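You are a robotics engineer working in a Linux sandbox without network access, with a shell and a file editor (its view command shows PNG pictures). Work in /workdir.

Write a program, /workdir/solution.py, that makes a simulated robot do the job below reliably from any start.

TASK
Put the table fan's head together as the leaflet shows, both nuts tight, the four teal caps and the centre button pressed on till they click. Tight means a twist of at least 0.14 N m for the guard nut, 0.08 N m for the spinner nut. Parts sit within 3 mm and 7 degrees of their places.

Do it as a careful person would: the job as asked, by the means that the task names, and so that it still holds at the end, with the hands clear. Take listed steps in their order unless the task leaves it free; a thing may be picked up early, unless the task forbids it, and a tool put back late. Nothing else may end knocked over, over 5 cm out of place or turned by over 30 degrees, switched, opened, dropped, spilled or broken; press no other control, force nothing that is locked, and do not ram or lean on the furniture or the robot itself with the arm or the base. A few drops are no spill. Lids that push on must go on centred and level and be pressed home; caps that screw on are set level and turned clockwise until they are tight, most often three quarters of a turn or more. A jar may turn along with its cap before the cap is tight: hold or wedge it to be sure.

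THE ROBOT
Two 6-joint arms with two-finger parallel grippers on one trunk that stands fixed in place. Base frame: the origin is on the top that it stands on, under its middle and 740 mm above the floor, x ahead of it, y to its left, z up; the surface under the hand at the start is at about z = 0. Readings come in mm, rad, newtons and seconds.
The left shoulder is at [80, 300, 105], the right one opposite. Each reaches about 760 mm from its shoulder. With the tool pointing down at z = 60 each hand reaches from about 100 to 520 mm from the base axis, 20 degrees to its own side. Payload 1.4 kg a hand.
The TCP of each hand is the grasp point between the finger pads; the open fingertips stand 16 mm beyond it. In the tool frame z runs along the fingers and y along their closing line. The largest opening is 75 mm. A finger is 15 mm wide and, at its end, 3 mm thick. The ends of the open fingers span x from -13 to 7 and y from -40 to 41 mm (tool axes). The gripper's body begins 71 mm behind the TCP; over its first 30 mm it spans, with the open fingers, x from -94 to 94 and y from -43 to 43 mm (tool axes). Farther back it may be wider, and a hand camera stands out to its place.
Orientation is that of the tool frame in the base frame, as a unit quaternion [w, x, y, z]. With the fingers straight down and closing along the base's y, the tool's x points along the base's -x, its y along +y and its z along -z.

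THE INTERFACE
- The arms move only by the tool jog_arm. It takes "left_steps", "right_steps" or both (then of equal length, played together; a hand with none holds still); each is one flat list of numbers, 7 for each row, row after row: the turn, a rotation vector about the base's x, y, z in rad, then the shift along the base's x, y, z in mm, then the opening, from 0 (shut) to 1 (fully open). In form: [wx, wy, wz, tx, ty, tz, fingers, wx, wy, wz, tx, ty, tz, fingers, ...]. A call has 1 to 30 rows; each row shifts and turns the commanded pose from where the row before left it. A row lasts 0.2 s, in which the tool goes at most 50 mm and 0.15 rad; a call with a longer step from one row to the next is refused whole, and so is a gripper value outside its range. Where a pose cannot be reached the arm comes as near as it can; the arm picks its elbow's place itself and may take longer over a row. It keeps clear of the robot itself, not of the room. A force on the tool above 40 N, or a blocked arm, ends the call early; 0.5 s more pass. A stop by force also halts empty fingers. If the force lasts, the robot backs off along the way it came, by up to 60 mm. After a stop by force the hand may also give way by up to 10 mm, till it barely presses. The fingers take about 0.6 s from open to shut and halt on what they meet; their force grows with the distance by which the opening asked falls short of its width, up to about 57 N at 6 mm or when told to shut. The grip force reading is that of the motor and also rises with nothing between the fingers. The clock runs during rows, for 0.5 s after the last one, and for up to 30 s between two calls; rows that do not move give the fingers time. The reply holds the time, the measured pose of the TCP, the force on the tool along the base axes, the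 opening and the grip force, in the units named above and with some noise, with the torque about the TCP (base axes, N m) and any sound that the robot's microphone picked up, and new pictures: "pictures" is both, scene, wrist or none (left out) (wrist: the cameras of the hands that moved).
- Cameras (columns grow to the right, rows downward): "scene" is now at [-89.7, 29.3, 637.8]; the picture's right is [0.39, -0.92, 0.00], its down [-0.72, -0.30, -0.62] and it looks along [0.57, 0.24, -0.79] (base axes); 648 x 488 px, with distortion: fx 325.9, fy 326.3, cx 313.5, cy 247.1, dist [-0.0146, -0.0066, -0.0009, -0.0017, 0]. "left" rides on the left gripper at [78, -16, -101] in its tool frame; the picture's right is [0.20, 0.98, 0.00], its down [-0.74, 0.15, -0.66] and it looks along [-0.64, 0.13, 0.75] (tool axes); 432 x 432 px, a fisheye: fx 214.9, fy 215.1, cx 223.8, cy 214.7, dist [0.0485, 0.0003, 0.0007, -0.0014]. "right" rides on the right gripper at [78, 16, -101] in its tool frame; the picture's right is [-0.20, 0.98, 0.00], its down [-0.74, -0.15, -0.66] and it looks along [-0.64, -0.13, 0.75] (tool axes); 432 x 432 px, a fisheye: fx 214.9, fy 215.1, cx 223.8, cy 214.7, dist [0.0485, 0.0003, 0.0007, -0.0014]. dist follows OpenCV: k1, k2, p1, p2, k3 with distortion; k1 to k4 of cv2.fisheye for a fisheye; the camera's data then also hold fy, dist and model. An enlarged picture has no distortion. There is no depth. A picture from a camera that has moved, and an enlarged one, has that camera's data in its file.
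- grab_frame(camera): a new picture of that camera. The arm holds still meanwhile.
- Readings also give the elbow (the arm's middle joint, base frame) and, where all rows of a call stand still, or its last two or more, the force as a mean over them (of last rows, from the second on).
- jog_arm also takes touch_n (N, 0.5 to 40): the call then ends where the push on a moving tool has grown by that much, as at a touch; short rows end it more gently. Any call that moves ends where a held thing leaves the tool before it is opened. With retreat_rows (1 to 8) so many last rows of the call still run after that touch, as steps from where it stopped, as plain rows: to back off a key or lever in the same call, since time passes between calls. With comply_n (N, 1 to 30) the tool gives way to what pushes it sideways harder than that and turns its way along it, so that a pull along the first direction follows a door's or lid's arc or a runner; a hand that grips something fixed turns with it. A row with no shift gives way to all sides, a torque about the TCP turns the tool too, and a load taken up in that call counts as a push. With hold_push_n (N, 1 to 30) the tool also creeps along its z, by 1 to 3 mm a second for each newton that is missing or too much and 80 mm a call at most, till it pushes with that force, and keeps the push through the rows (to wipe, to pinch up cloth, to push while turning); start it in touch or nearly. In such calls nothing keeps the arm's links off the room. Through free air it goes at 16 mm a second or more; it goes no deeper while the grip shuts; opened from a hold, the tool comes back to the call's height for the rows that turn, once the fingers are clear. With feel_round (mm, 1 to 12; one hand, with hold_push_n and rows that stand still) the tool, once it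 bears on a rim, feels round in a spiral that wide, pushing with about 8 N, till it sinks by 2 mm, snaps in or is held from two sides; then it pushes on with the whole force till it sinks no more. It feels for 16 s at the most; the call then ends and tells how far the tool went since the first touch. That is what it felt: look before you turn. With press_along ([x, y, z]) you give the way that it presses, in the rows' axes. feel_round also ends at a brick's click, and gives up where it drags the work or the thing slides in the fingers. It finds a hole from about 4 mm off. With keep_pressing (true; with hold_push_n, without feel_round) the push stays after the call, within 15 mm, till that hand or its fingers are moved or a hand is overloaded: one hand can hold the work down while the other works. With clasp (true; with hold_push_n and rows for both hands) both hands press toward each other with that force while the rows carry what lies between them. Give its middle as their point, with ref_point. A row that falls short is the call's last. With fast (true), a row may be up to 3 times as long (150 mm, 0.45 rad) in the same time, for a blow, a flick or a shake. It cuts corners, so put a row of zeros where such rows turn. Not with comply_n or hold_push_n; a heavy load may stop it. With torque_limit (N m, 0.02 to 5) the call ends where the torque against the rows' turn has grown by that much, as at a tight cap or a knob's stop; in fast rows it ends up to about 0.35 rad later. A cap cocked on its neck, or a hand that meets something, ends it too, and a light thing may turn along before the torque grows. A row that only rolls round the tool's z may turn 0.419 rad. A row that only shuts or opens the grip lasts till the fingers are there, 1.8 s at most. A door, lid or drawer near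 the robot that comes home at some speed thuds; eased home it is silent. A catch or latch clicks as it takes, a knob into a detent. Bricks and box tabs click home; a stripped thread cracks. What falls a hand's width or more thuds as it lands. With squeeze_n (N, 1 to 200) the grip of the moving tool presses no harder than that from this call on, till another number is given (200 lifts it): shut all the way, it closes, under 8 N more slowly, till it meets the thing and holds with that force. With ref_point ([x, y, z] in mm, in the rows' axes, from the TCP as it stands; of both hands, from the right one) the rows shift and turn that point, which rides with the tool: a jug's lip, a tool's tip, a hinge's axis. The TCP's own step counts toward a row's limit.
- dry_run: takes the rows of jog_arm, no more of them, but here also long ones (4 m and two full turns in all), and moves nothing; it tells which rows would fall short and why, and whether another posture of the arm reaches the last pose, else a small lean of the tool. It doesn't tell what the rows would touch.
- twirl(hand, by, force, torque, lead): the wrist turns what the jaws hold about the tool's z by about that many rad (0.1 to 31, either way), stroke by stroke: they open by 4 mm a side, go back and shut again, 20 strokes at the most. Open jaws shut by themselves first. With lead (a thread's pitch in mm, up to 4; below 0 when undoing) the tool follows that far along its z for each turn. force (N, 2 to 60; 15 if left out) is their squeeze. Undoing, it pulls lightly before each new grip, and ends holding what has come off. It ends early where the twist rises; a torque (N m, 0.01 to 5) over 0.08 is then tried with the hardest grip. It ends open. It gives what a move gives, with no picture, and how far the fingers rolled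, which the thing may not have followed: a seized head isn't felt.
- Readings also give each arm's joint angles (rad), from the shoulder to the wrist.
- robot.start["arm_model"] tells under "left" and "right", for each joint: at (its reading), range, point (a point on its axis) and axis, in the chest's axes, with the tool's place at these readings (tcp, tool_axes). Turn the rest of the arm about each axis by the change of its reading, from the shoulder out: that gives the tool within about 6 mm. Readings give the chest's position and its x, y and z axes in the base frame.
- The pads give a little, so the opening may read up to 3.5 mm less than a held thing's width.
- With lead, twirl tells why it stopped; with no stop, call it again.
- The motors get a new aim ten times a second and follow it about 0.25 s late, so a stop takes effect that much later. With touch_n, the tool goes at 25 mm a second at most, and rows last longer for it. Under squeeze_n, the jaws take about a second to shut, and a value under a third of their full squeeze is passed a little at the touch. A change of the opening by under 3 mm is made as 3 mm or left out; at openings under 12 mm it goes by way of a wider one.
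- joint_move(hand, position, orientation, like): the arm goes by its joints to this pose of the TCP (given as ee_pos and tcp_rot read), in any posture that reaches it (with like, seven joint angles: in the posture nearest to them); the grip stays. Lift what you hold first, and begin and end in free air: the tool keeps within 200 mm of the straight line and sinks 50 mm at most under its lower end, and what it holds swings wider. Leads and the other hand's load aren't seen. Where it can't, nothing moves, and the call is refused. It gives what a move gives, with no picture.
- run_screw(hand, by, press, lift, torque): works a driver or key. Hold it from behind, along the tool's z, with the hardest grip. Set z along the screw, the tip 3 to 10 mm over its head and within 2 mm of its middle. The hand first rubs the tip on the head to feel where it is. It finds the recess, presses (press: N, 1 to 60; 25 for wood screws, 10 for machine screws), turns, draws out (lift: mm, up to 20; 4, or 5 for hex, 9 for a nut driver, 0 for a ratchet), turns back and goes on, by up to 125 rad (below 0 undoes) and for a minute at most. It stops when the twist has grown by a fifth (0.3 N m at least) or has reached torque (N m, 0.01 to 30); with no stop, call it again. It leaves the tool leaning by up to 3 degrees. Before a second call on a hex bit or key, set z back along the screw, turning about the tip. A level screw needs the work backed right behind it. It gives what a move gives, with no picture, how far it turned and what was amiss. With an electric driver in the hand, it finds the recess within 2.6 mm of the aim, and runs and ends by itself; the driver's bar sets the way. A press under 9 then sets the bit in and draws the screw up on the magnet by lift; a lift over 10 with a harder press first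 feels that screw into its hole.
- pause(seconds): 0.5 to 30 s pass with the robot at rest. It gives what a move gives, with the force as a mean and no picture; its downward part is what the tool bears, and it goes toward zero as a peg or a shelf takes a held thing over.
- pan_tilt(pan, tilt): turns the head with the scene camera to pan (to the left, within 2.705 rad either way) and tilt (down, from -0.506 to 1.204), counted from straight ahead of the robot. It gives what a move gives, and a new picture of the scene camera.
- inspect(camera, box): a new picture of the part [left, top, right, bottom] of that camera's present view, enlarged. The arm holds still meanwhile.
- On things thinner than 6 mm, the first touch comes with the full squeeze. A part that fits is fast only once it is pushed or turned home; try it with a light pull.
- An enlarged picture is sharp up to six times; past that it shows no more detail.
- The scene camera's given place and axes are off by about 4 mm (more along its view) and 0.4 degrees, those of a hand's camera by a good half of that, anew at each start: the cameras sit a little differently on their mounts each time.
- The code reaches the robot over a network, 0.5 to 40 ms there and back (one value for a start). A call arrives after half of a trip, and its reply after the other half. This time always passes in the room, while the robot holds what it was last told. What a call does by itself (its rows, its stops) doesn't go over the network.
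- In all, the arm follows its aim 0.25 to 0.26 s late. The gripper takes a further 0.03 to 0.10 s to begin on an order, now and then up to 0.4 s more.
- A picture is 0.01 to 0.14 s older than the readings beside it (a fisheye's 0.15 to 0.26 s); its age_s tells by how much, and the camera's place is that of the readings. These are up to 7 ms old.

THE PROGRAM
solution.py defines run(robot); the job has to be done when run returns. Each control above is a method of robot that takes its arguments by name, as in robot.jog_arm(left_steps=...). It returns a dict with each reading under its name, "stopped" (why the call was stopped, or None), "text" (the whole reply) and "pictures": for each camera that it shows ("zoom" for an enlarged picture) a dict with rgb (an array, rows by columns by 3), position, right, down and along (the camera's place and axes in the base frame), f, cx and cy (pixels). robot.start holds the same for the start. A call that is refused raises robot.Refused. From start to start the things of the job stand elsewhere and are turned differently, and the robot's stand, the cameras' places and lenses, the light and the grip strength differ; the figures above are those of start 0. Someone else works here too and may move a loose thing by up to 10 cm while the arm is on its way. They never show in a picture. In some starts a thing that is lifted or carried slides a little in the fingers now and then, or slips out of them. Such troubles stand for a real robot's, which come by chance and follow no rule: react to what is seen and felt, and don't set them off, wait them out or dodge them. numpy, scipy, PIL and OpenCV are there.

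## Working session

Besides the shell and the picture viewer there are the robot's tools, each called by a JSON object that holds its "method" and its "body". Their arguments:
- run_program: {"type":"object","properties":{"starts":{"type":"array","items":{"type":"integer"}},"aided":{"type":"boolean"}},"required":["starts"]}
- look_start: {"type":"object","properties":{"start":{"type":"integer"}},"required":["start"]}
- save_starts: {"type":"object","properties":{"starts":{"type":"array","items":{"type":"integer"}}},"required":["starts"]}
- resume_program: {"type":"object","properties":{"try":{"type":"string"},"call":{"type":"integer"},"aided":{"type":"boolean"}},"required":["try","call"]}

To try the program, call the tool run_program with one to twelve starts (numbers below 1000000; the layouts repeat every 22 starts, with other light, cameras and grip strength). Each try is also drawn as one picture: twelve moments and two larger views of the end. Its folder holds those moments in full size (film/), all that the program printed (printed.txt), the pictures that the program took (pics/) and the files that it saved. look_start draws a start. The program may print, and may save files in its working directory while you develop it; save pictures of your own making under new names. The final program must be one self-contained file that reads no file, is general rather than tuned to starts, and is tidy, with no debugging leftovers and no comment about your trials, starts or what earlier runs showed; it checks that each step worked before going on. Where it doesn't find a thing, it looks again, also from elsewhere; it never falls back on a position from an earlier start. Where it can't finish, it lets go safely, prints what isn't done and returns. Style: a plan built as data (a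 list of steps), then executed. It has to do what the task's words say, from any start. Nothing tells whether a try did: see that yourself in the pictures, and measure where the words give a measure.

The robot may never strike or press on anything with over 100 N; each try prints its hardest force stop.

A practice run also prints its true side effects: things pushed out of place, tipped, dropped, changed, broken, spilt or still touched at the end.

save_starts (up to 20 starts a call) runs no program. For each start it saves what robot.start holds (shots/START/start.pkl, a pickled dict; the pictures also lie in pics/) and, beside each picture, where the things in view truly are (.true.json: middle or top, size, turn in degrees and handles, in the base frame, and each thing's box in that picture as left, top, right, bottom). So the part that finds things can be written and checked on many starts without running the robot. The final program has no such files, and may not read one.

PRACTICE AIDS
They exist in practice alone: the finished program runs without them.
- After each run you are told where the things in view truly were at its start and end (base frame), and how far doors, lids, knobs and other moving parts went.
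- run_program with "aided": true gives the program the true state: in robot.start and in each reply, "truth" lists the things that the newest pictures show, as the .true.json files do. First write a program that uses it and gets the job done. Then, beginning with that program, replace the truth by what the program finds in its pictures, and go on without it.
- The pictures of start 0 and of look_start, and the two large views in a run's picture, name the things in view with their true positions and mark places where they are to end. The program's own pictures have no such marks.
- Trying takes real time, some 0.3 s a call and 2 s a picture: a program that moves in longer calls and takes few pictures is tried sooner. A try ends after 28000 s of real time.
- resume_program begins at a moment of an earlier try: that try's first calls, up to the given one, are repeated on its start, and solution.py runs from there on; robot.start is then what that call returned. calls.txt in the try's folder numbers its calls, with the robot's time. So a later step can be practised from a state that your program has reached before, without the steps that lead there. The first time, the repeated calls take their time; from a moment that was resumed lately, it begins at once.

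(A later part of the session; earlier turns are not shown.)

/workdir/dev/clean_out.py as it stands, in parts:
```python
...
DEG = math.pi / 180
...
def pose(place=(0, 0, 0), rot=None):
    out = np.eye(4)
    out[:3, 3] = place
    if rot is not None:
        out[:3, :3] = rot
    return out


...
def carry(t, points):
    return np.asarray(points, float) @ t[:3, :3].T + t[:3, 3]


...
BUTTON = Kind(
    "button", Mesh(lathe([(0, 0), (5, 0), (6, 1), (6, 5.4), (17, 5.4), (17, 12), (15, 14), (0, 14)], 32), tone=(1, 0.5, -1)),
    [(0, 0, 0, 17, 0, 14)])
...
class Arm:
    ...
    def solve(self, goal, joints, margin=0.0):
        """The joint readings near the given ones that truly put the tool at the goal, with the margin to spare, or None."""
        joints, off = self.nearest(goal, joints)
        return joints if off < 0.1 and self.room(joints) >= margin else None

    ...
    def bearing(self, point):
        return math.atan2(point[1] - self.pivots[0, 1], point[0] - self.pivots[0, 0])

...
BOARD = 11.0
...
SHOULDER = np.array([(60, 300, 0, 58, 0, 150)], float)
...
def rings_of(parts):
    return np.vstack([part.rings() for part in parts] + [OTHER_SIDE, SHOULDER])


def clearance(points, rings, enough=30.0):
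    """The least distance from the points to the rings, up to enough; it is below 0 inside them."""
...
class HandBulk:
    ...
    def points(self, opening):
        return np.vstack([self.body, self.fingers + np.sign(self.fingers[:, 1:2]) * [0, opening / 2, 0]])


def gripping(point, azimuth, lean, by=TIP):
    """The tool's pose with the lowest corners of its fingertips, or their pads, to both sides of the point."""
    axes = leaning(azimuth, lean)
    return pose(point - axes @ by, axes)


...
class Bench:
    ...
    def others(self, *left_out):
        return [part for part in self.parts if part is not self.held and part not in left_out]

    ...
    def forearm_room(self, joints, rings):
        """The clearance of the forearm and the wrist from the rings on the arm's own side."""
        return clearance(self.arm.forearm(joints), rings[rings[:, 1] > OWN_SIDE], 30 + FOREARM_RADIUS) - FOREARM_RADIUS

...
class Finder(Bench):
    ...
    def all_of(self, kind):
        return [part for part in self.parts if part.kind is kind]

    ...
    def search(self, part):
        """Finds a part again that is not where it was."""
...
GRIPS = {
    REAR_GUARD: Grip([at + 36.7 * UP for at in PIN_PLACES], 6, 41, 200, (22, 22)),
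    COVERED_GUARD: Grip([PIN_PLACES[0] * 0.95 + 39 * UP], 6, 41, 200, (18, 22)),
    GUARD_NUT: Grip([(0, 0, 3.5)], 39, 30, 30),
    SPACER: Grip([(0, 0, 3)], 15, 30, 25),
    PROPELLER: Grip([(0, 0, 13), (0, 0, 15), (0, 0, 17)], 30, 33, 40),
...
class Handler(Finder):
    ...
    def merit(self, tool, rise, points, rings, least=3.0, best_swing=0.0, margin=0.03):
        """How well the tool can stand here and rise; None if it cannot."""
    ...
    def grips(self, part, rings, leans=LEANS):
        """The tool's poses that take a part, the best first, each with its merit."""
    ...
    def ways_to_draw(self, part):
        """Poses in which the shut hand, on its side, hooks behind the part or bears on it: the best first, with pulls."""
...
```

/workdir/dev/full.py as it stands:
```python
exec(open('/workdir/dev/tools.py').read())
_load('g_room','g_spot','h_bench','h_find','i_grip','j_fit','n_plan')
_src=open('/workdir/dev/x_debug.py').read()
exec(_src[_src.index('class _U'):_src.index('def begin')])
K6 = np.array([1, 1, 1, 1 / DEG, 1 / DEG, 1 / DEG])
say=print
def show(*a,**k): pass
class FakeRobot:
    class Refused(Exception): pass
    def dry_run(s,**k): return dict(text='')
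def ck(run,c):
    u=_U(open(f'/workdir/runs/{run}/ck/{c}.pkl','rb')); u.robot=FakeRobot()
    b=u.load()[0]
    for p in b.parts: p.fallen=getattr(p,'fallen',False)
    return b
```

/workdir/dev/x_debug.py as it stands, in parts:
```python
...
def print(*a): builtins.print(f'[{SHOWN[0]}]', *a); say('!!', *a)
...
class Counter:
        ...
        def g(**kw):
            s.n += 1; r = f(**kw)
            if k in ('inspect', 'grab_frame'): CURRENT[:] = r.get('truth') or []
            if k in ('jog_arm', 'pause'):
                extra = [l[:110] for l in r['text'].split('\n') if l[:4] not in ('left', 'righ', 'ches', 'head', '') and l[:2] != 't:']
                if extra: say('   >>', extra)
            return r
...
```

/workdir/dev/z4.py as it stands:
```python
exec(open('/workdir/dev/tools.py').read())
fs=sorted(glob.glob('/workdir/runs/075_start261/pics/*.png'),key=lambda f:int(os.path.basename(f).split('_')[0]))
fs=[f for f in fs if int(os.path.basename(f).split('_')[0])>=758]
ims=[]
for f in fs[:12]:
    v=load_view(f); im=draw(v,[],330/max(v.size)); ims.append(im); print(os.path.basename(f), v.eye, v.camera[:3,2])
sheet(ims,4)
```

View /workdir/pics/m.png

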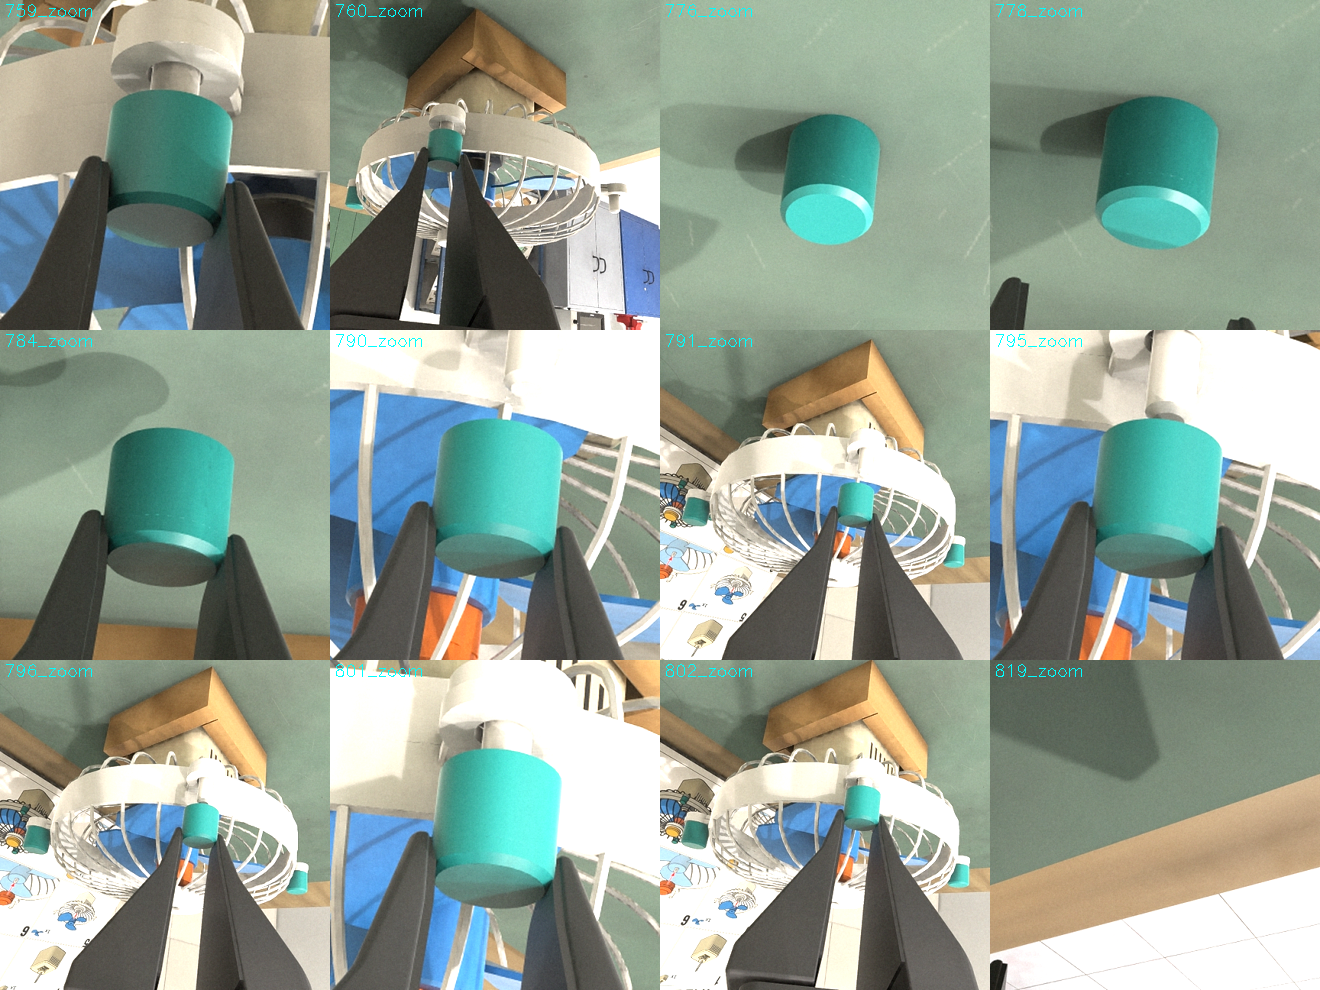

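```bash
cd /workdir/dev; sed -i 's/>=758/>=820/; s/fs\[:12\]/fs[:8]/' z4.py; python z4.py; sed -n '/^class Arm/,$p' e_arm.py
```

```text
824_left.png [164.8 284.2 255.8] [ 0.74  0.18 -0.65]
825_zoom.png [164.8 284.2 255.8] [ 0.74  0.18 -0.65]
832_zoom.png [ 38.5 169.5  93.5] [ 0.8   0.43 -0.41]
847_left.png [131.  219.8 256.6] [ 0.68 -0.33 -0.65]
848_zoom.png [131.  219.8 256.6] [ 0.68 -0.33 -0.65]
855_zoom.png [ 38.4 168.8  94.8] [ 0.8   0.44 -0.42]
869_left.png [130.5 223.5 254.2] [ 0.69 -0.32 -0.65]
870_zoom.png [130.5 223.5 254.2] [ 0.69 -0.32 -0.65]
class Arm:
    """The left arm's kinematics as read and as they truly are.

    fix holds what the readings miss: the joints' offsets, their sag under gravity, and the seats of the base and the hand.
    """

    SPREAD = np.r_[[0.05] * 6, [1e-6, 0.003, 0.003, 0.02, 0.02, 1e-6], 40, 40, 25, 0.02, 0.02, 0.15, [3] * 3, [0.008] * 3]
    LINK_MASSES = (0, 1.47, 0.98, 0.47, 0.4, 0.8)
    STIFFNESS = np.array([75, 75, 68, 9.6, 9.6, 9.6])
    ELBOW_STRETCHED, RESERVE = 0.3, np.array([0, 0, 0.25, 0, 0, 0])

    def __init__(self, start):
        model = start["arm_model"]["left"]
        chest = pose(start["chest position"], rotation_of(start["chest axes"]))
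        self.moving = [k for k, (low, high) in enumerate(model["range"]) if high > low]
        self.home, self.limits = np.array(model["at"])[self.moving], np.array(model["range"])[self.moving]
        self.limits[2, 0] = self.ELBOW_STRETCHED
        self.pivots = carry(chest, np.array(model["point"])[self.moving])
        self.axes = np.array(model["axis"])[self.moving] @ chest[:3, :3].T
        self.axes /= np.linalg.norm(self.axes, axis=1, keepdims=True)
        self.tool = chest @ pose(model["tcp"], rotation_of(model["tool_axes"]))
        self.twists = np.zeros((6, 4, 4))
        for twist, axis, pivot in zip(self.twists, self.axes, self.pivots):
            twist[:3, :3], twist[:3, 3] = skew(axis), np.cross(pivot, axis)
        self.twists_twice = self.twists @ self.twists
        p = self.pivots
        self.mass_centres = np.array([p[0], (p[1] + p[2]) / 2, (p[2] + p[3]) / 2, (p[3] + p[4]) / 2,
                                      p[5] + 20 * self.axes[5], p[5] - 45 * self.axes[5]])
        self.fix, self.base_seat, self.hand_seat, self.sightings = np.zeros(24), np.eye(4), np.eye(4), []

    def links(self, joints):
        """How each link has moved from its home, and the joints' axes and pivots."""
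        angle = (joints - self.home)[:, None, None]
        links = np.eye(4) + np.sin(angle) * self.twists + (1 - np.cos(angle)) * self.twists_twice
        for k in range(1, 6):
            links[k] = links[k - 1] @ links[k]
        turns = links[:, :3, :3]
        return links, (turns @ self.axes[..., None])[..., 0], (turns @ self.pivots[..., None])[..., 0] + links[:, :3, 3]

    def read_pose(self, joints):
        return self.links(joints)[0][5] @ self.tool

    def loads(self, joints):
        """The torque of gravity about each joint, in N m."""
        links, axes, pivots = self.links(joints)
        centres = (links[:, :3, :3] @ self.mass_centres[..., None])[..., 0] + links[:, :3, 3]
        weights = 9.81e-3 * np.array(self.LINK_MASSES)
        levers = np.cumsum((weights[:, None] * centres)[::-1], 0)[::-1] - np.cumsum(weights[::-1])[::-1, None] * pivots
        return axes[:, 1] * levers[:, 0] - axes[:, 0] * levers[:, 1]

    def bend(self, joints):
        return self.fix[:6] + self.fix[6:12] * self.loads(joints)

    def true_pose(self, joints, read=None):
        """Where the tool truly is; read is its pose reading, which is finer than the joints' own."""
        bent = self.read_pose(joints + self.bend(joints))
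        if read is not None:
            bent = bent @ inverse(self.read_pose(joints)) @ read
        return self.base_seat @ bent @ self.hand_seat

    def forearm(self, joints):
        """Points along the middle of the forearm and the wrist."""
        elbow, upper, lower = carry(self.base_seat, self.links(joints + self.bend(joints))[2][2:5])
        return np.array([(elbow + upper) / 2, (elbow + 3 * upper) / 4, upper, (upper + lower) / 2, lower])

    def nearest(self, goal, joints):
        """The joint readings near the given ones that truly put the tool nearest to the goal, and how far off it stays."""
        aim = inverse(self.base_seat) @ goal @ inverse(self.hand_seat)
        low, high = self.limits.T
        bend, lever = self.bend(joints), np.array([1, 1, 1, 200, 200, 200])
        for attempt in range(30):
            links, axes, pivots = self.links(joints + bend)
            here = links[5] @ self.tool
            miss = gap(aim, here) * lever
            if miss @ miss < 4e-4:
                break
            slope = np.c_[np.cross(axes, here[:3, 3] - pivots), axes] * lever
            pull = slope @ miss
            slope[(joints <= low) & (pull < 0) | (joints >= high) & (pull > 0)] = 0
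            step = np.linalg.solve(slope @ slope.T + (1 + 0.02 * miss @ miss) * np.eye(6), slope @ miss)
            joints, before = np.clip(joints + step * min(1, 0.5 / max(np.abs(step).max(), 1e-9)), low, high), joints
            if attempt > 3 and np.abs(joints - before).max() < 1e-4 * math.sqrt(miss @ miss):
                break
        return joints + bend - self.bend(joints), math.sqrt(miss @ miss)

    def solve(self, goal, joints, margin=0.0):
        """The joint readings near the given ones that truly put the tool at the goal, with the margin to spare, or None."""
        joints, off = self.nearest(goal, joints)
        return joints if off < 0.1 and self.room(joints) >= margin else None

    def strain(self, joints, point, force):
        """How far the joints' aims must lie beyond them for the tool to push with the force (N) at its point."""
        links, axes, pivots = self.links(joints)
        return np.cross(axes, (carry(links[5] @ self.tool, point) - pivots) / 1000) @ force / self.STIFFNESS

    def room(self, joints):
        return min((joints - self.limits[:, 0] - self.RESERVE).min(), (self.limits[:, 1] - joints).min())

    def bearing(self, point):
        return math.atan2(point[1] - self.pivots[0, 1], point[0] - self.pivots[0, 0])

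    def learn(self, joints, read, fit, known):
        """Refines fix by the sighting of a thing whose pose is known."""
        spread = np.linalg.inv(fit.information + np.diag([1e-3] * 3 + [10.0] * 3)) + np.diag([0.5] * 3 + [0.002] * 3) ** 2
        weight = np.linalg.inv(np.linalg.cholesky(spread))
        self.sightings.append((joints, read, inverse(self.true_pose(joints, read)) @ fit.at, known, weight))
        for _ in range(3):
            normal, pull = np.diag(self.SPREAD ** -2.0), -self.fix / self.SPREAD ** 2
            for joints, read, seen, known, weight in self.sightings:
                tool = self.true_pose(joints, read)
                thing = tool @ seen
                _, axes, pivots = self.links(joints + self.bend(joints))
                axes, pivots = axes @ self.base_seat[:3, :3].T, carry(self.base_seat, pivots)
                by_joint = np.c_[np.cross(axes, thing[:3, 3] - pivots), axes].T
                by_base = seat_slope(np.eye(3), thing[:3, 3] - self.base_seat[:3, 3])
                by_hand = seat_slope(tool[:3, :3], thing[:3, 3] - tool[:3, 3])
                slope = weight @ np.c_[by_joint, by_joint * self.loads(joints), by_base, by_hand]
                miss = weight @ gap(known, thing)
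                trust = 1 / (1 + miss @ miss / 25) if len(self.sightings) > 6 else 1.0
                normal, pull = normal + trust * slope.T @ slope, pull + trust * slope.T @ miss
            self.fix = self.fix + np.linalg.solve(normal, pull)
            self.base_seat, self.hand_seat = nudged(np.eye(4), self.fix[12:18]), nudged(np.eye(4), self.fix[18:])

    def anchor(self):
        """Moves the true frame so that the arm's base stands in it as it is read; gives that move."""
        move = inverse(upright(self.base_seat[:3, 3] * [1, 1, 0], yaw_of(self.base_seat)))
        self.base_seat = move @ self.base_seat
        return move


def seat_slope(axes, lever):
    """How a pose at the end of the lever follows small shifts and turns along the axes."""
    return np.block([[axes, -skew(lever) @ axes], [np.zeros((3, 3)), axes]])
```

View /workdir/pics/m.png

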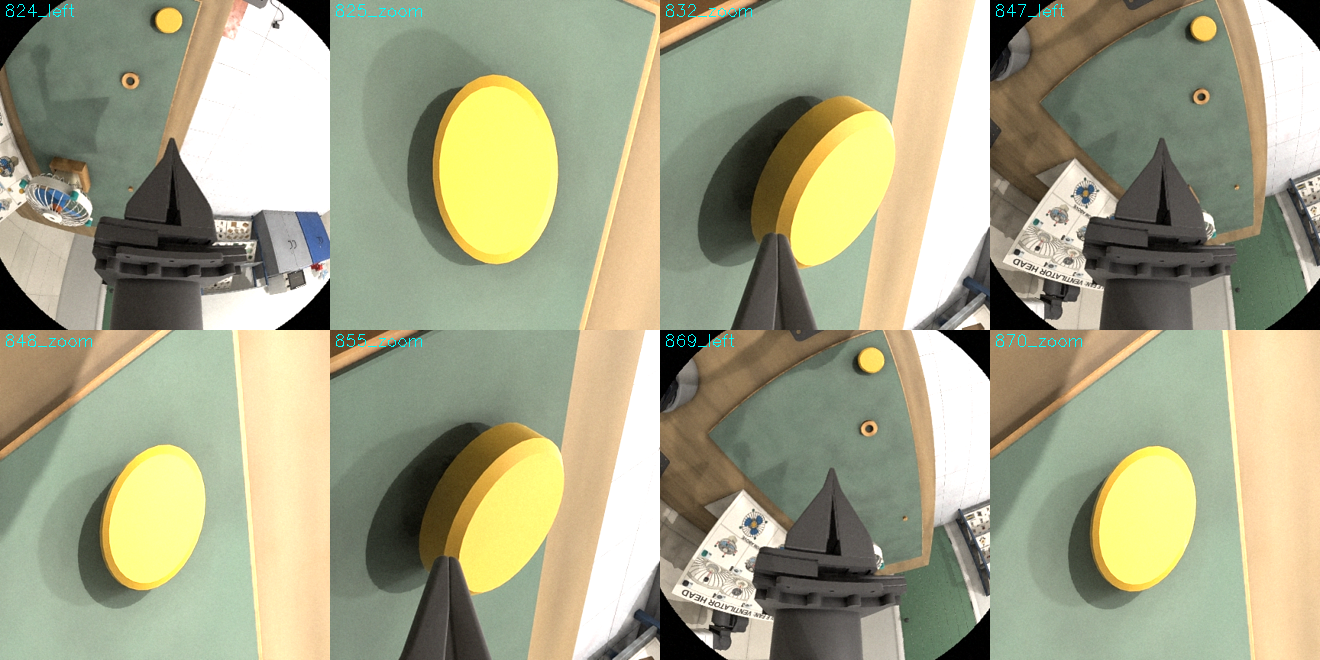

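```bash
cd /workdir/dev; grep "== press the centre" ../runs/072_start23[23567]/log.txt; cat > z5.py <<'E'
exec(open('/workdir/dev/full.py').read())
np.set_printoptions(formatter={'float': lambda v: f'{v:.2f}'}, linewidth=200)
import re
run='072_start232'
c=[int(re.search(r'call (\d+)',l)[1]) for l in open(f'/workdir/runs/{run}/log.txt') if '== press the centre' in l][0]
b=ck(run,c); print(b.arm.pivots, b.arm.limits)
bt=b.all_of(BUTTON)[0]; bt.at=pose((155,282,BOARD))
rings=rings_of(b.others(bt)); g=GRIPS[BUTTON]; pts=b.bulk.points(g.opening)
print(len(b.grips(bt,rings)))
p=carry(bt.at,g.points)[0]; be=b.arm.bearing(p); print(be/DEG)
for sw in range(-180,180,15):
    row=[]
    for lean in (-45,-34,-22,-10,0,8,16,26,37,48,58):
        tool=gripping(p,be+sw*DEG,lean*DEG)
        j=b.arm.solve(tool,b.arm.home,-0.17)
        if j is None: row.append('    .    '); continue
        m=b.merit(tool,8,pts,rings,margin=-0.17)
        row.append(f'{clearance(carry(tool,pts),SHOULDER):3.0f}/{b.forearm_room(j,rings):3.0f}'+('* ' if m is not None else '  '))
    print(f'{sw:5d}',' '.join(row))
for t,pull in b.ways_to_draw(bt) if 0 else []: pass
E
python z5.py; sed -n '/^class Hand/,$p' f_hand.py
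```

```text
../runs/072_start232/log.txt:[237] == press the centre button on call 848 t1320 wall2261 cpu167
../runs/072_start233/log.txt:[245] == press the centre button on call 791 t1227 wall2045 cpu171
../runs/072_start235/log.txt:[222] == press the centre button on call 770 t1200 wall2182 cpu162
../runs/072_start236/log.txt:[233] == press the centre button on call 798 t1214 wall2037 cpu157
../runs/072_start237/log.txt:[235] == press the centre button on call 830 t1257 wall2111 cpu162
[[59.90 300.00 64.30]
 [79.90 299.80 105.20]
 [193.80 299.00 343.40]
 [446.00 297.30 345.90]
 [484.10 297.10 271.20]
 [443.90 297.20 236.70]] [[-2.58 3.02]
 [-1.54 2.06]
 [0.30 3.05]
 [-1.54 1.54]
 [0.03 3.11]
 [-2.06 2.06]]
1
-10.717839112953493
 -180     .         .         .         .         .         .         .         .         .         .         .    
 -165 -55/-11   -54/-25       .         .         .         .         .         .         .         .         .    
 -150 -54/ 10   -55/ -2   -57/-16   -56/ -5       .         .         .         .         .         .         .    
 -135 -39/ 30   -39/ 23   -38/  8   -38/  8   -39/ 18       .         .         .         .         .         .    
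 -120 -23/ 30   -23/ 30   -23/ 30   -23/ 25   -23/ 27   -23/ 30       .         .         .         .         .    
 -105  -6/ 30   -11/ 30   -14/ 30   -14/ 30   -14/ 30   -14/ 30   -14/ 30       .         .         .         .    
  -90   9/ 30     4/ 30*   -3/ 30    -9/ 30   -10/ 30   -10/ 30   -10/ 30   -10/ 30       .         .         .    
  -75  14/ 30     7/ 30*    4/ 30*   -0/ 30    -8/ 30   -12/ 30   -13/ 30   -14/ 30       .         .         .    
  -60  17/ 30    10/ 30*   -1/ 30    -5/ 30    -5/ 30    -9/ 30   -16/ 30   -20/ 30   -23/ 21       .         .    
  -45  23/ 30    16/ 30*   -1/ 30   -11/ 30   -21/ 30   -19/ 30   -16/ 30   -29/ 29   -35/ 11       .         .    
  -30  29/ 30    24/ 30*   -1/ 30   -11/ 30   -22/ 30   -34/ 30   -37/ 30   -31/ 27   -43/  6   -55/-22       .    
  -15  30/ 30    30/ 30*    4/ 30*  -11/ 30   -22/ 30   -34/ 30   -47/ 30   -43/ 27   -48/  8       .         .    
    0  30/ 30    30/ 30*    7/ 30*  -11/ 30   -22/ 30   -34/ 30   -48/ 30   -44/ 26   -51/ 13       .         .    
   15  30/ 30    30/ 30*   10/ 30*  -11/ 30   -22/ 30   -29/ 30   -29/ 30   -36/ 27   -37/  9       .         .    
   30  29/ 30    29/ 30*   16/ 30*    0/ 30    -6/ 30   -13/ 30   -14/ 30   -25/ 28   -43/  7   -55/-21       .    
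   45  23/ 30    22/ 30*   22/ 30*   13/ 30*    7/ 30*   -2/ 30   -16/ 30   -29/ 29   -35/ 12       .         .    
   60  17/ 30    17/ 30*   17/ 30*   11/ 30*    1/ 30    -9/ 30   -16/ 30   -20/ 30   -23/ 22       .         .    
   75  13/ 30    13/ 30*   10/ 30*   -0/ 30    -8/ 30   -12/ 30   -13/ 30   -14/ 30       .         .         .    
   90   9/ 30     4/ 30*   -3/ 30    -9/ 30   -10/ 30   -10/ 30   -10/ 30   -10/ 30       .         .         .    
  105  -6/ 30   -11/ 30   -14/ 30   -14/ 30   -14/ 30   -14/ 30   -14/ 30       .         .         .         .    
  120 -23/ 30   -23/ 30   -23/ 30   -23/ 25   -23/ 27   -23/ 30       .         .         .         .         .    
  135 -39/ 30   -39/ 23   -38/  8   -39/  8   -39/ 18       .         .         .         .         .         .    
  150 -54/ 10   -55/ -2   -57/-16   -56/ -5       .         .         .         .         .         .         .    
  165 -55/-10   -54/-24   -56/-39       .         .         .         .         .         .         .         .    
class Hand:
    """The left hand, moved and seen in true coordinates.

    aim holds the joint angles at which the last command is expected to leave the arm; moves are steps from there.
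    """

    def __init__(self, robot):
        self.robot, self.arm, self.opening = robot, Arm(robot.start), FULL_OPENING
        self.sounds = []
        self.note(robot.pause(seconds=0.5))
        self.aim = self.here()
        self.lens = robot.grab_frame(camera="left")["pictures"]["left"]
        self.mount = inverse(self.read) @ camera_of(self.lens)

    def note(self, reply):
        w, x, y, z = reply["left_tcp_rot"]
        self.read = pose(reply["left_ee_pos"], Rotation.from_quat([x, y, z, w]).as_matrix())
        self.joints = np.array(reply["left_joint angles"])[self.arm.moving]
        self.force, self.moment = np.array(reply.get("left_mean force", reply["left_force"])), np.array(reply["left_moment"])
        self.width, self.stopped, self.leans = reply["left_gripper_width"], reply["stopped"], "leant on" in reply["text"]
        self.sounds += [line for line in reply["text"].splitlines() if line.startswith("heard")]

    def rest(self):
        """Waits till the arm stands still."""
        stopped = self.stopped
        for _ in range(5):
            before = self.read
            self.note(self.robot.pause(seconds=0.5))
            if np.linalg.norm(gap(self.read, before)[:3]) < 0.8:
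                break
        self.stopped = stopped

    @property
    def at(self):
        return self.arm.true_pose(self.joints, self.read)

    @property
    def tip(self):
        return carry(self.at, TIP)

    def here(self):
        """The joint readings, refined by the pose reading."""
        joints = self.arm.solve(self.at, self.joints, -1.0)
        return self.joints if joints is None else joints

    def trim(self, share=1.0):
        """Corrects the aim by where the arm has come to rest in free air."""
        self.aim = self.aim + share * (self.here() - self.aim)

    def rows(self, path, pace):
        """Rows for jog_arm, of at most pace mm each, along a path of joint angles; and the angles after each row."""
        rows, stops = [], []
        for start, end in zip(path, path[1:]):
            count = 1
            while np.abs(end - start).max() > 1e-6:
                joints = [start + (end - start) * k / count for k in range(count + 1)]
                poses = [self.arm.read_pose(angles) for angles in joints]
                steps = np.array([gap(b, a) for a, b in zip(poses, poses[1:])])
                excess = (np.linalg.norm(steps.reshape(-1, 2, 3), axis=2) / [pace, ROW_TURN]).max()
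                if excess <= 1:
                    rows, stops = rows + list(steps), stops + joints[1:]
                    break
                count = max(count + 1, int(count * excess))
        return rows, stops

    def flat(self, rows):
        return [float(value) for row in rows for value in (*row[3:], *row[:3], self.opening / FULL_OPENING)]

    def drive(self, path, pace=20.0, before=0, after=1, **options):
        """Commands a path of joint angles, with so many still rows before and after it."""
        low, high = self.arm.limits.T
        rows, stops = self.rows([self.aim, *(np.clip(joints, low + 0.01, high - 0.01) for joints in path)], pace)
        stops = [self.aim] * before + stops + [stops[-1] if stops else self.aim] * after
        rows = [STILL] * before + rows + [STILL] * after
        for first in range(0, len(rows), 30):
            self.note(self.robot.jog_arm(left_steps=self.flat(rows[first:first + 30]), **options))
            self.aim = self.here() if self.stopped else stops[:first + 30][-1]
            if self.stopped and "torque" in self.stopped:
                break
            if self.stopped:
                raise Trouble(f"the arm was stopped: {self.stopped.split(';')[0]}")

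    def chain(self, poses):
        """The joint angles that lead from here through the poses, as nearly as the arm gets to them."""
        path = [self.joints]
        for goal in poses:
            joints, off = self.arm.nearest(goal, path[-1])
            if off > 8:
                raise Trouble("a pose is out of reach")
            path.append(joints)
        return path[1:]

    def follow(self, poses, pace=20.0, pushes=None, **options):
        """Goes through the poses; at each it pushes down with its one of the pushes (N)."""
        path = self.chain(poses)
        if pushes is not None:
            path = [joints + self.arm.strain(joints, TIP, -push * UP) for joints, push in zip(path, pushes)]
        self.drive(path, pace, **options)

    def glide(self, goal, pace=20.0, **options):
        """Moves along a straight line."""
        self.follow(between(self.at, goal), pace, **options)

    def settle(self, goal, across=0.6, upright=1.2, tries=7):
        """Creeps to the goal, in free air, till the readings are that near to it."""
        for _ in range(tries):
            miss = gap(goal, self.at)
            if math.hypot(*miss[:2]) < across and abs(miss[2]) < upright and np.linalg.norm(miss[3:]) < DEG:
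                break
            if self.leans:
                raise Trouble("the arm leans on something")
            self.trim(0.9)
            self.glide(goal, np.clip(np.linalg.norm(miss[:3]) / 6, 0.5, 6.0))

    def sink(self, goal, push):
        """Creeps straight down till the tool is at the goal; where it bears on something before that, it pushes down (N)."""
        self.trim()
        height = self.at[2, 3] - goal[2, 3]
        for left in np.arange(height - 2.5, -6.0, -2.5):
            self.follow([shifted(goal, left * UP)], 0.7)
            if self.at[2, 3] < goal[2, 3] + 0.3:
                return
            if self.force[2] > 2.0:
                break
        self.follow([shifted(goal, (self.at[2, 3] - goal[2, 3] - 0.5) * UP)], 2.0, [push], after=2)

    def ease(self):
        """Takes any push off."""
        self.drive([self.here()], 10.0)

    def set_fingers(self, opening, **options):
        self.opening = min(opening, FULL_OPENING)
        self.drive([], **options)

    def has_clicked(self):
        return any("snap" in sound or "click" in sound for sound in self.sounds)

    def view_of(self, picture):
        view = View(picture, self.at @ self.mount)
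        view.joints, view.read = self.joints, self.read
        return view

    def frame(self):
        return self.view_of(self.robot.grab_frame(camera="left")["pictures"]["left"])

    def zoom(self, points, border=4.0):
        """An enlarged view of the points and a border (mm) around them, or None if they are out of sight."""
        wide = View(self.lens, self.at @ self.mount)
        pixels = wide.pixels(points)
        pixels = pixels[wide.shows(pixels)]
        if len(pixels) < 0.3 * len(points):
            return None
        middle = (pixels.min(0) + pixels.max(0)) / 2
        half = max(np.ptp(pixels, axis=0).max() / 2 + border * wide.scale(np.mean(points, 0)), 30)
        box = np.clip(np.r_[middle - half, middle + half], 0, np.tile(wide.size - 1, 2))
        return self.view_of(self.robot.inspect(camera="left", box=[float(edge) for edge in box])["pictures"]["zoom"])

    def fingers(self):
        return finger_mesh(self.width), self.at


def between(start, goal, length=12.0, angle=0.1):
    """Poses along the straight line from start (left out) to goal."""
    step = gap(goal, start)
    count = math.ceil(max(np.linalg.norm(step[:3]) / length, np.linalg.norm(step[3:]) / angle, 1e-6))
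    return [nudged(start, step * k / count) for k in range(1, count + 1)]
```

```bash
cd /workdir/dev; cat j_fit.py
```

```text
# ---------------------------------------------------------------- fitting parts

HOST = np.array([1.5, 1.5, 1.5, 0.01, 0.01, 0.02])
ALL_ROUND = np.vstack([np.eye(3), -np.eye(3), [(x, y, z) for x in (-0.7, 0.7) for y in (-0.7, 0.7) for z in (-0.7, 0.7)]])
STROKE, PITCH = 56 * DEG, 1.0


def is_astray(seat, there, most):
    """Whether a part with this pose in the seat's frame lies over most mm beside it, or is turned off it."""
    return math.hypot(*there[:2, 3]) > most or seat.keyed and abs(wrap(yaw_of(there), 90 * DEG)) > 4.5 * DEG


class Fitter(Handler):
    """Sets parts on their seats, screws them tight and presses them home."""

    def seen_seat(self, seat, close):
        """The seat's pose as it shows from here, in a picture of its host and in the close one."""
        host, mesh, screens = seat.host, seat.host.kind.mesh, self.screens(seat.host)
        fit, view = self.sight(host, 3, HOST)
        for far in (1, 2):
            if view is not None and (far == 1 or fit.quality < 0.4):
                starts = [shifted(host.at, 2.5 * far * way) for way in ALL_ROUND]
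                fits = [refine([view], mesh, at, host.at, far * HOST, screens, (8, 6, 4, 3, 2)) for at in starts]
                fit = max(fit, *fits, key=lambda found: found.quality)
        if fit.quality < 0.33:
            say(' host lost', f'{fit.quality:.2f}')
            return seat.at
        fit = refine([view, close or view], mesh, fit.at, host.at, HOST, screens, (14, 8, 5, 3, 2))
        say(' host', f'{fit.quality:.2f}', gap(fit.at, host.at) * K6)
        host.local = host.local @ upright((0, 0, 0), 0.5 * yaw_of(inverse(host.at) @ fit.at))
        return fit.at @ seat.local

    def shown_on(self, seat):
        """Where the held part shows in the seat's frame."""
        return inverse(self.seen_seat(seat, self.check_hold())) @ self.held.at

    def line_up(self, seat, angle, gate, within):
        """Brings the held part, turned by the angle, by sight to just over a gate; gives its pose on the seat."""
        for tries_left in range(4, -1, -1):
            home = self.seen_seat(seat, self.check_hold()) @ upright((0, 0, 0), angle)
            if not seat.keyed:
                home = home @ upright((0, 0, 0), yaw_of(inverse(home) @ self.held.at))
            miss = gap(self.held.at, home @ pose(gate * UP))
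            say(' miss', miss * K6)
            off, height = math.hypot(*miss[:2]), miss[2]
            if math.hypot(*miss[3:5]) > 6 * DEG:
                raise Trouble(f"the {self.held.kind.name} has slid in the fingers")
            in_line = off < within * (1.8 - tries_left / 5) and 0 < height < 4.5 and np.linalg.norm(miss[3:]) < 1.5 * DEG
            if in_line or not tries_left:
                return home
            height = 5.0 if off > within + 1.5 or height < 0.5 else min(max(height - 1.5, 2.2), 3.0)
            self.hand.settle(home @ pose((gate + height) * UP) @ inverse(self.in_hand), 0.7 * within, 1.5, 5)

    def feel(self, seat, home, depth):
        """Slides the held part to and fro across its place on the seat, till it sinks by about the depth."""
        hand, drift, top = self.hand, np.zeros(3), self.hand.at[2, 3]
        level = (inverse(home) @ hand.at @ self.in_hand)[2, 3]
        for count in range(10):
            aside = (2.2 + 0.2 * count) * heading(2.7 * count)
            part = shifted(home @ upright((level - 0.5) * UP, seat.keyed * 2.5 * DEG * math.sin(1.9 * count)), drift + aside)
            hand.follow([part @ inverse(self.in_hand)], 1.0, [0.7 * seat.push], after=0)
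            off = (hand.at @ self.in_hand - home)[:3, 3]
            say('  feel', off, 'aside', aside[:2], 'drift', drift[:2], f'yaw {yaw_of(inverse(home) @ hand.at @ self.in_hand) / DEG:.1f}', hand.force)
            if hand.at[2, 3] < top - 0.7 * depth:
                break
            drift[:2] -= 0.3 * off[:2]

    def let_down(self, seat, home, gate, floor):
        """Lets the held part down through a gate as far as the floor; tells whether it then shows below the gate."""
        hand, depth = self.hand, min(3.5, gate - floor)

        def tool(height):
            return home @ pose(height * UP) @ inverse(self.in_hand)

        hand.sink(tool(gate - depth), seat.push)
        for tries_left in range(3, -1, -1):
            there = self.shown_on(seat)
            state(self, f' over {there[:3, 3]} yaw {wrap(yaw_of(there), 90 * DEG) / DEG:.1f}')
            home = self.held.at @ inverse(there) @ upright((0, 0, 0), seat.fitting(yaw_of(there)))
            if is_astray(seat, there, 5.0) or there[2, 3] >= gate - depth / 2 and not tries_left:
                hand.ease()
                hand.settle(tool(gate + 6), 2.0, 1.5)
                return False
            if there[2, 3] < gate - depth / 2:
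                break
            self.feel(seat, home, depth)
        if there[2, 3] > floor + 4:
            hand.glide(tool(floor + 3), 4.0)
        if there[2, 3] > floor + 1 and floor == seat.rest:
            hand.sink(tool(floor), seat.push)
        return True

    def set_on(self, part, seat):
        """Takes the part and lets it down on its seat; it stays in the fingers."""
        if self.held is part and (seat.failures in (2, 4) or not self.set_ways(part, self.in_hand, seat)):
            self.move_aside(part, seat)
        seat.failures += 1
        if self.held is not part:
            self.take(part, seat)
        angle = self.bring(seat)
        for (gate, within), floor in zip(seat.gates, [below + 3 for below, _ in seat.gates[1:]] + [seat.rest]):
            if not any(self.let_down(seat, self.line_up(seat, angle, gate, within), gate, floor) for _ in range(2)):
                raise Trouble(f"the {part.kind.name} does not go on")

    def seen_on(self, part, seat):
        """Where the part, with the fingers off it, shows in its seat's frame; None if it does not show."""
        kind = part.kind
        fit, view = self.sight(part, 4, HELD, [part.at] if kind.radius > 30 else turned(part.at, kind, 3))
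        if fit.quality < 0.8 * LOOKS[kind].trusted:
            say(' on', kind.name, 'lost', f'{fit.quality:.2f}')
            return None
        there = inverse(self.seen_seat(seat, view)) @ fit.at
        say(' on', kind.name, f'{fit.quality:.2f}', there[:3, 3], f'tilt {tilt_of(there) / DEG:.1f} yaw {yaw_of(there) / DEG:.1f}')
        return there

    def confirm(self, part, seat):
        """Checks by sight that the part, just let go of, sits on its seat."""
        for _ in range(3):
            there = self.seen_on(part, seat)
            if there is not None and not is_astray(seat, there, 2.5) and there[2, 3] < 1.8 and tilt_of(there) < 4 * DEG:
                break
            self.rise(12)
        else:
            if there is not None:
                part.at = seat.at @ there
                raise Trouble(f"the {part.kind.name} does not sit right")
            there = inverse(seat.at) @ part.at
        seat.receive(part, 0.0, yaw_of(there))

    def slip_on(self, part, seat):
        """Puts on a part that lies on its seat by its weight."""
        self.set_on(part, seat)
        self.hand.ease()
        self.release()
        self.confirm(part, seat)

    def close_cage(self, front, seat):
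        """Puts the front guard on; from then on both guards are one thing to the camera."""
        self.slip_on(front, seat)
        self.parts.remove(front)
        seat.host.kind = CAGE

    def arc(self, tool_at, end):
        """The tool's poses, given by their azimuth, from here to the end azimuth or as far as the arm gets."""
        poses, joints, start = [], self.hand.joints, stance_of(self.hand.at)[0]
        for azimuth in np.linspace(start, end, 1 + math.ceil(abs(end - start) / 0.135 + 1e-6))[1:]:
            joints = self.arm.solve(tool_at(azimuth), joints, 0.03)
            if joints is not None:
                poses.append(tool_at(azimuth))
            elif poses:
                break
            else:
                joints = self.hand.joints
        return poses

    def start_thread(self, nut, seat):
        """Sets the nut on its thread, turns it, and checks that it then holds against a light pull."""
        hand, bearing = self.hand, self.arm.bearing(seat.at[:3, 3])
        if self.held is not nut or math.dist((hand.at @ self.in_hand)[:3, 3], carry(seat.at, seat.rest * UP)) > 4:
            self.set_on(nut, seat)
        first, axis = hand.at, nut.place

        def tool_at(azimuth):
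            return upright(axis, azimuth - stance_of(first)[0]) @ pose(-axis) @ first

        poses = [first] + self.arc(tool_at, bearing - STROKE)
        hand.follow(poses, 12.0, [3.0] * len(poses))
        hand.rest()
        state(self, ' started')
        hand.ease()
        low = hand.at
        hand.follow([low], 10.0, [-1.3], after=2)
        hand.rest()
        state(self, ' pulled')
        caught = hand.at[2, 3] - low[2, 3] < 3
        if not caught and self.shown_on(seat)[2, 3] > seat.rest + 2:
            hand.glide(shifted(low, 12 * UP), 4.0)
            raise Trouble(f"the {nut.kind.name} does not catch its thread")
        hand.follow([low])
        self.release()
        seat.receive(nut, seat.rest)

    def screw(self, nut, seat, twist):
        """Runs the nut down its thread, stroke by stroke, and tightens it with the twist (N m)."""
        hand, bearing, grip = self.hand, self.arm.bearing(nut.place), GRIPS[nut.kind]
        height, stiff, hand.opening = (inverse(seat.at) @ nut.at)[2, 3], False, grip.opening

        def tool_at(azimuth):
            return gripping(seat.at[:3, 3] + (height + 3.5) * UP - 2.5 * heading(azimuth), azimuth, grip.lean)

        azimuth = np.clip(stance_of(hand.at)[0], bearing - 40 * DEG, bearing + 40 * DEG)
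        self.travel(shifted(tool_at(azimuth), 16 * UP))
        hand.settle(tool_at(azimuth), 1.5, 2.0)
        for stroke in range(50):
            hand.opening = grip.opening
            hand.follow(self.arc(tool_at, bearing + (0.5 if stiff else 1) * STROKE), 30.0, before=1)
            if stiff or stroke % 4 == 0:
                hand.rest()
                hand.trim(0.5)
                there = self.seen_on(nut, seat)
                height = height if there is None else max(there[2, 3], 0.0)
            if stiff and height < 1.3:
                if self.tighten(tool_at, twist):
                    hand.set_fingers(grip.opening)
                    self.rise(22)
                    seat.receive(nut)
                    return
                stiff = False
            else:
                hand.opening = 0.0
                poses = self.arc(tool_at, bearing - STROKE)
                hand.follow(poses, 30.0, before=1, after=2, squeeze_n=14, torque_limit=0.6 * twist)
                state(self, f' stroke {stroke}')
                stiff, height = bool(hand.stopped), max(0.0, height - PITCH * STROKE / math.pi)
            seat.receive(nut, height)
        raise Trouble(f"the {nut.kind.name} does not get tight")

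    def tighten(self, tool_at, twist):
        """Turns on in small steps till the twist is felt, as the mean of three of them; tells whether it was."""
        hand, felt, azimuth = self.hand, [0.0, 0.0], stance_of(self.hand.at)[0]
        hand.settle(tool_at(azimuth), 1.0, 1.2)
        hand.set_fingers(0, squeeze_n=45)
        width = hand.width
        for step in range(1, 16):
            hand.follow([tool_at(azimuth - step * 4 * DEG)], 10.0, [0.7], after=2)
            felt.append(hand.moment[2])
            say('  twist', step * 4, f'{(azimuth - stance_of(hand.at)[0]) / DEG:.1f}', hand.moment, hand.width, hand.tip)
            if np.mean(felt[-3:]) > twist or hand.width < width - 1.5:
                break
        hand.ease()
        return np.mean(felt[-3:]) > twist

    def push_home(self, most):
        """Pushes the held part straight down, harder and harder up to most (N), till it clicks; tells whether it did."""
        hand, start, depth = self.hand, self.hand.at, 0.0
        for push in np.arange(7, most, 2.0):
            depth = max(depth, start[2, 3] - hand.at[2, 3])
            if not hand.has_clicked():
                with contextlib.suppress(Trouble):
                    hand.follow([shifted(start, -(depth + 0.5) * UP)], 6.0, [push], after=3)
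                state(self, f' push {push}')
        hand.follow([start], 10.0)
        hand.ease()
        return hand.has_clicked()

    def grip_anew(self, part, height):
        """Opens the fingers a little round a part on its seat, and takes it again at that height, or else lower."""
        hand, stance = self.hand, stance_of(self.hand.at)
        for lower in range(5):
            hand.set_fingers(GRIPS[part.kind].width + 3.5)
            for _ in range(2):
                fit, _ = self.sight(part, 4, HELD)
                part.at = fit.at if fit.quality > 0.3 else part.at
                say(' anew', f'{fit.quality:.2f}', carry(inverse(part.at), hand.tip))
                hand.settle(gripping(carry(part.at, (height - lower) * UP), *stance), 0.8, 0.5)
            hand.set_fingers(0, squeeze_n=40)
            self.in_hand = inverse(hand.at) @ part.at
            state(self, f' anew {carry(inverse(part.at), hand.tip)}')
            if self.has_hold():
                return
        raise Trouble(f"the {part.kind.name} is not between the fingers")

    def snap_on(self, part, seat, most, higher_grips):
        """Sets the part on and pushes it till it clicks; where a finger bears on the guard first, it is gripped higher."""
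        self.hand.sounds.clear()
        self.set_on(part, seat)
        part.at = self.hand.at @ self.in_hand
        clicked = self.push_home(most)
        for height in higher_grips:
            if not clicked:
                self.grip_anew(part, height)
                clicked = self.push_home(most)
        if not clicked:
            self.hand.glide(shifted(self.hand.at, seat.rise * UP), 3.0)
            raise Trouble(f"the {part.kind.name} does not click")
        low = self.hand.at
        self.release()
        seat.receive(part)
        self.work_loose(low)

    def work_loose(self, low):
        """Where a fingertip stays down, wedged between a cap and a wire, turns the hand to and fro under a light pull."""
        hand, tip = self.hand, carry(low, TIP)
        outward = math.atan2(*(tip - self.housing.place)[1::-1])
        along_rim = math.copysign(DEG, math.sin(2 * (stance_of(low)[0] - outward)))
        for angle, pull in ((4, 22), (8, 22), (-2, 26), (10, 26), (-4, 30), (12, 30)):
            if hand.tip[2] < tip[2] + 7:
                joints = self.raised(upright(tip, angle * along_rim) @ pose(-tip) @ low, hand.joints, tip[2] + pull)
                hand.drive([] if joints is None else [joints], 10.0)
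                state(self, f' loose {angle} {joints is not None}')

    def snap_cap_on(self, seat, most):
        """Presses on that one of the loose caps which is the handiest for the pin."""
        if seat.part is None:
            caps = [cap for cap in self.all_of(CAP) if cap.host is None]
            seat.part = best_first(((self.ways_to_take(cap, seat) or [(-99, None)])[0][0], cap) for cap in caps)[0][1]
        self.snap_on(seat.part, seat, most, (11.3, 12.0, 12.5))

    def recover(self):
        """Brings things into a known state after a step has gone wrong."""
        hand, part = self.hand, self.held
        hand.rest()
        hand.ease()
        if part is not None and not self.has_hold():
            part.at, self.held = pose(np.r_[(hand.at @ self.in_hand)[:2, 3], BOARD]), None
            part.fallen = True
            hand.set_fingers(GRIPS[part.kind].opening)
            self.rise(30)
            self.search(part)
        elif part is None:
            hand.set_fingers(hand.width + 10)
            self.rise(22)
        elif tilt_of(self.came_from) > OVERTURNED:
            self.lay_down_fallen(self.came_from @ inverse(self.in_hand))

    def withdraw(self):
        """Puts down what is still held and takes the hand clear of the fan."""
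        if self.has_hold():
            self.move_aside(self.held)
        next(self.charts(LOOKOUTS[-1:] + LOOKOUTS), None)
```

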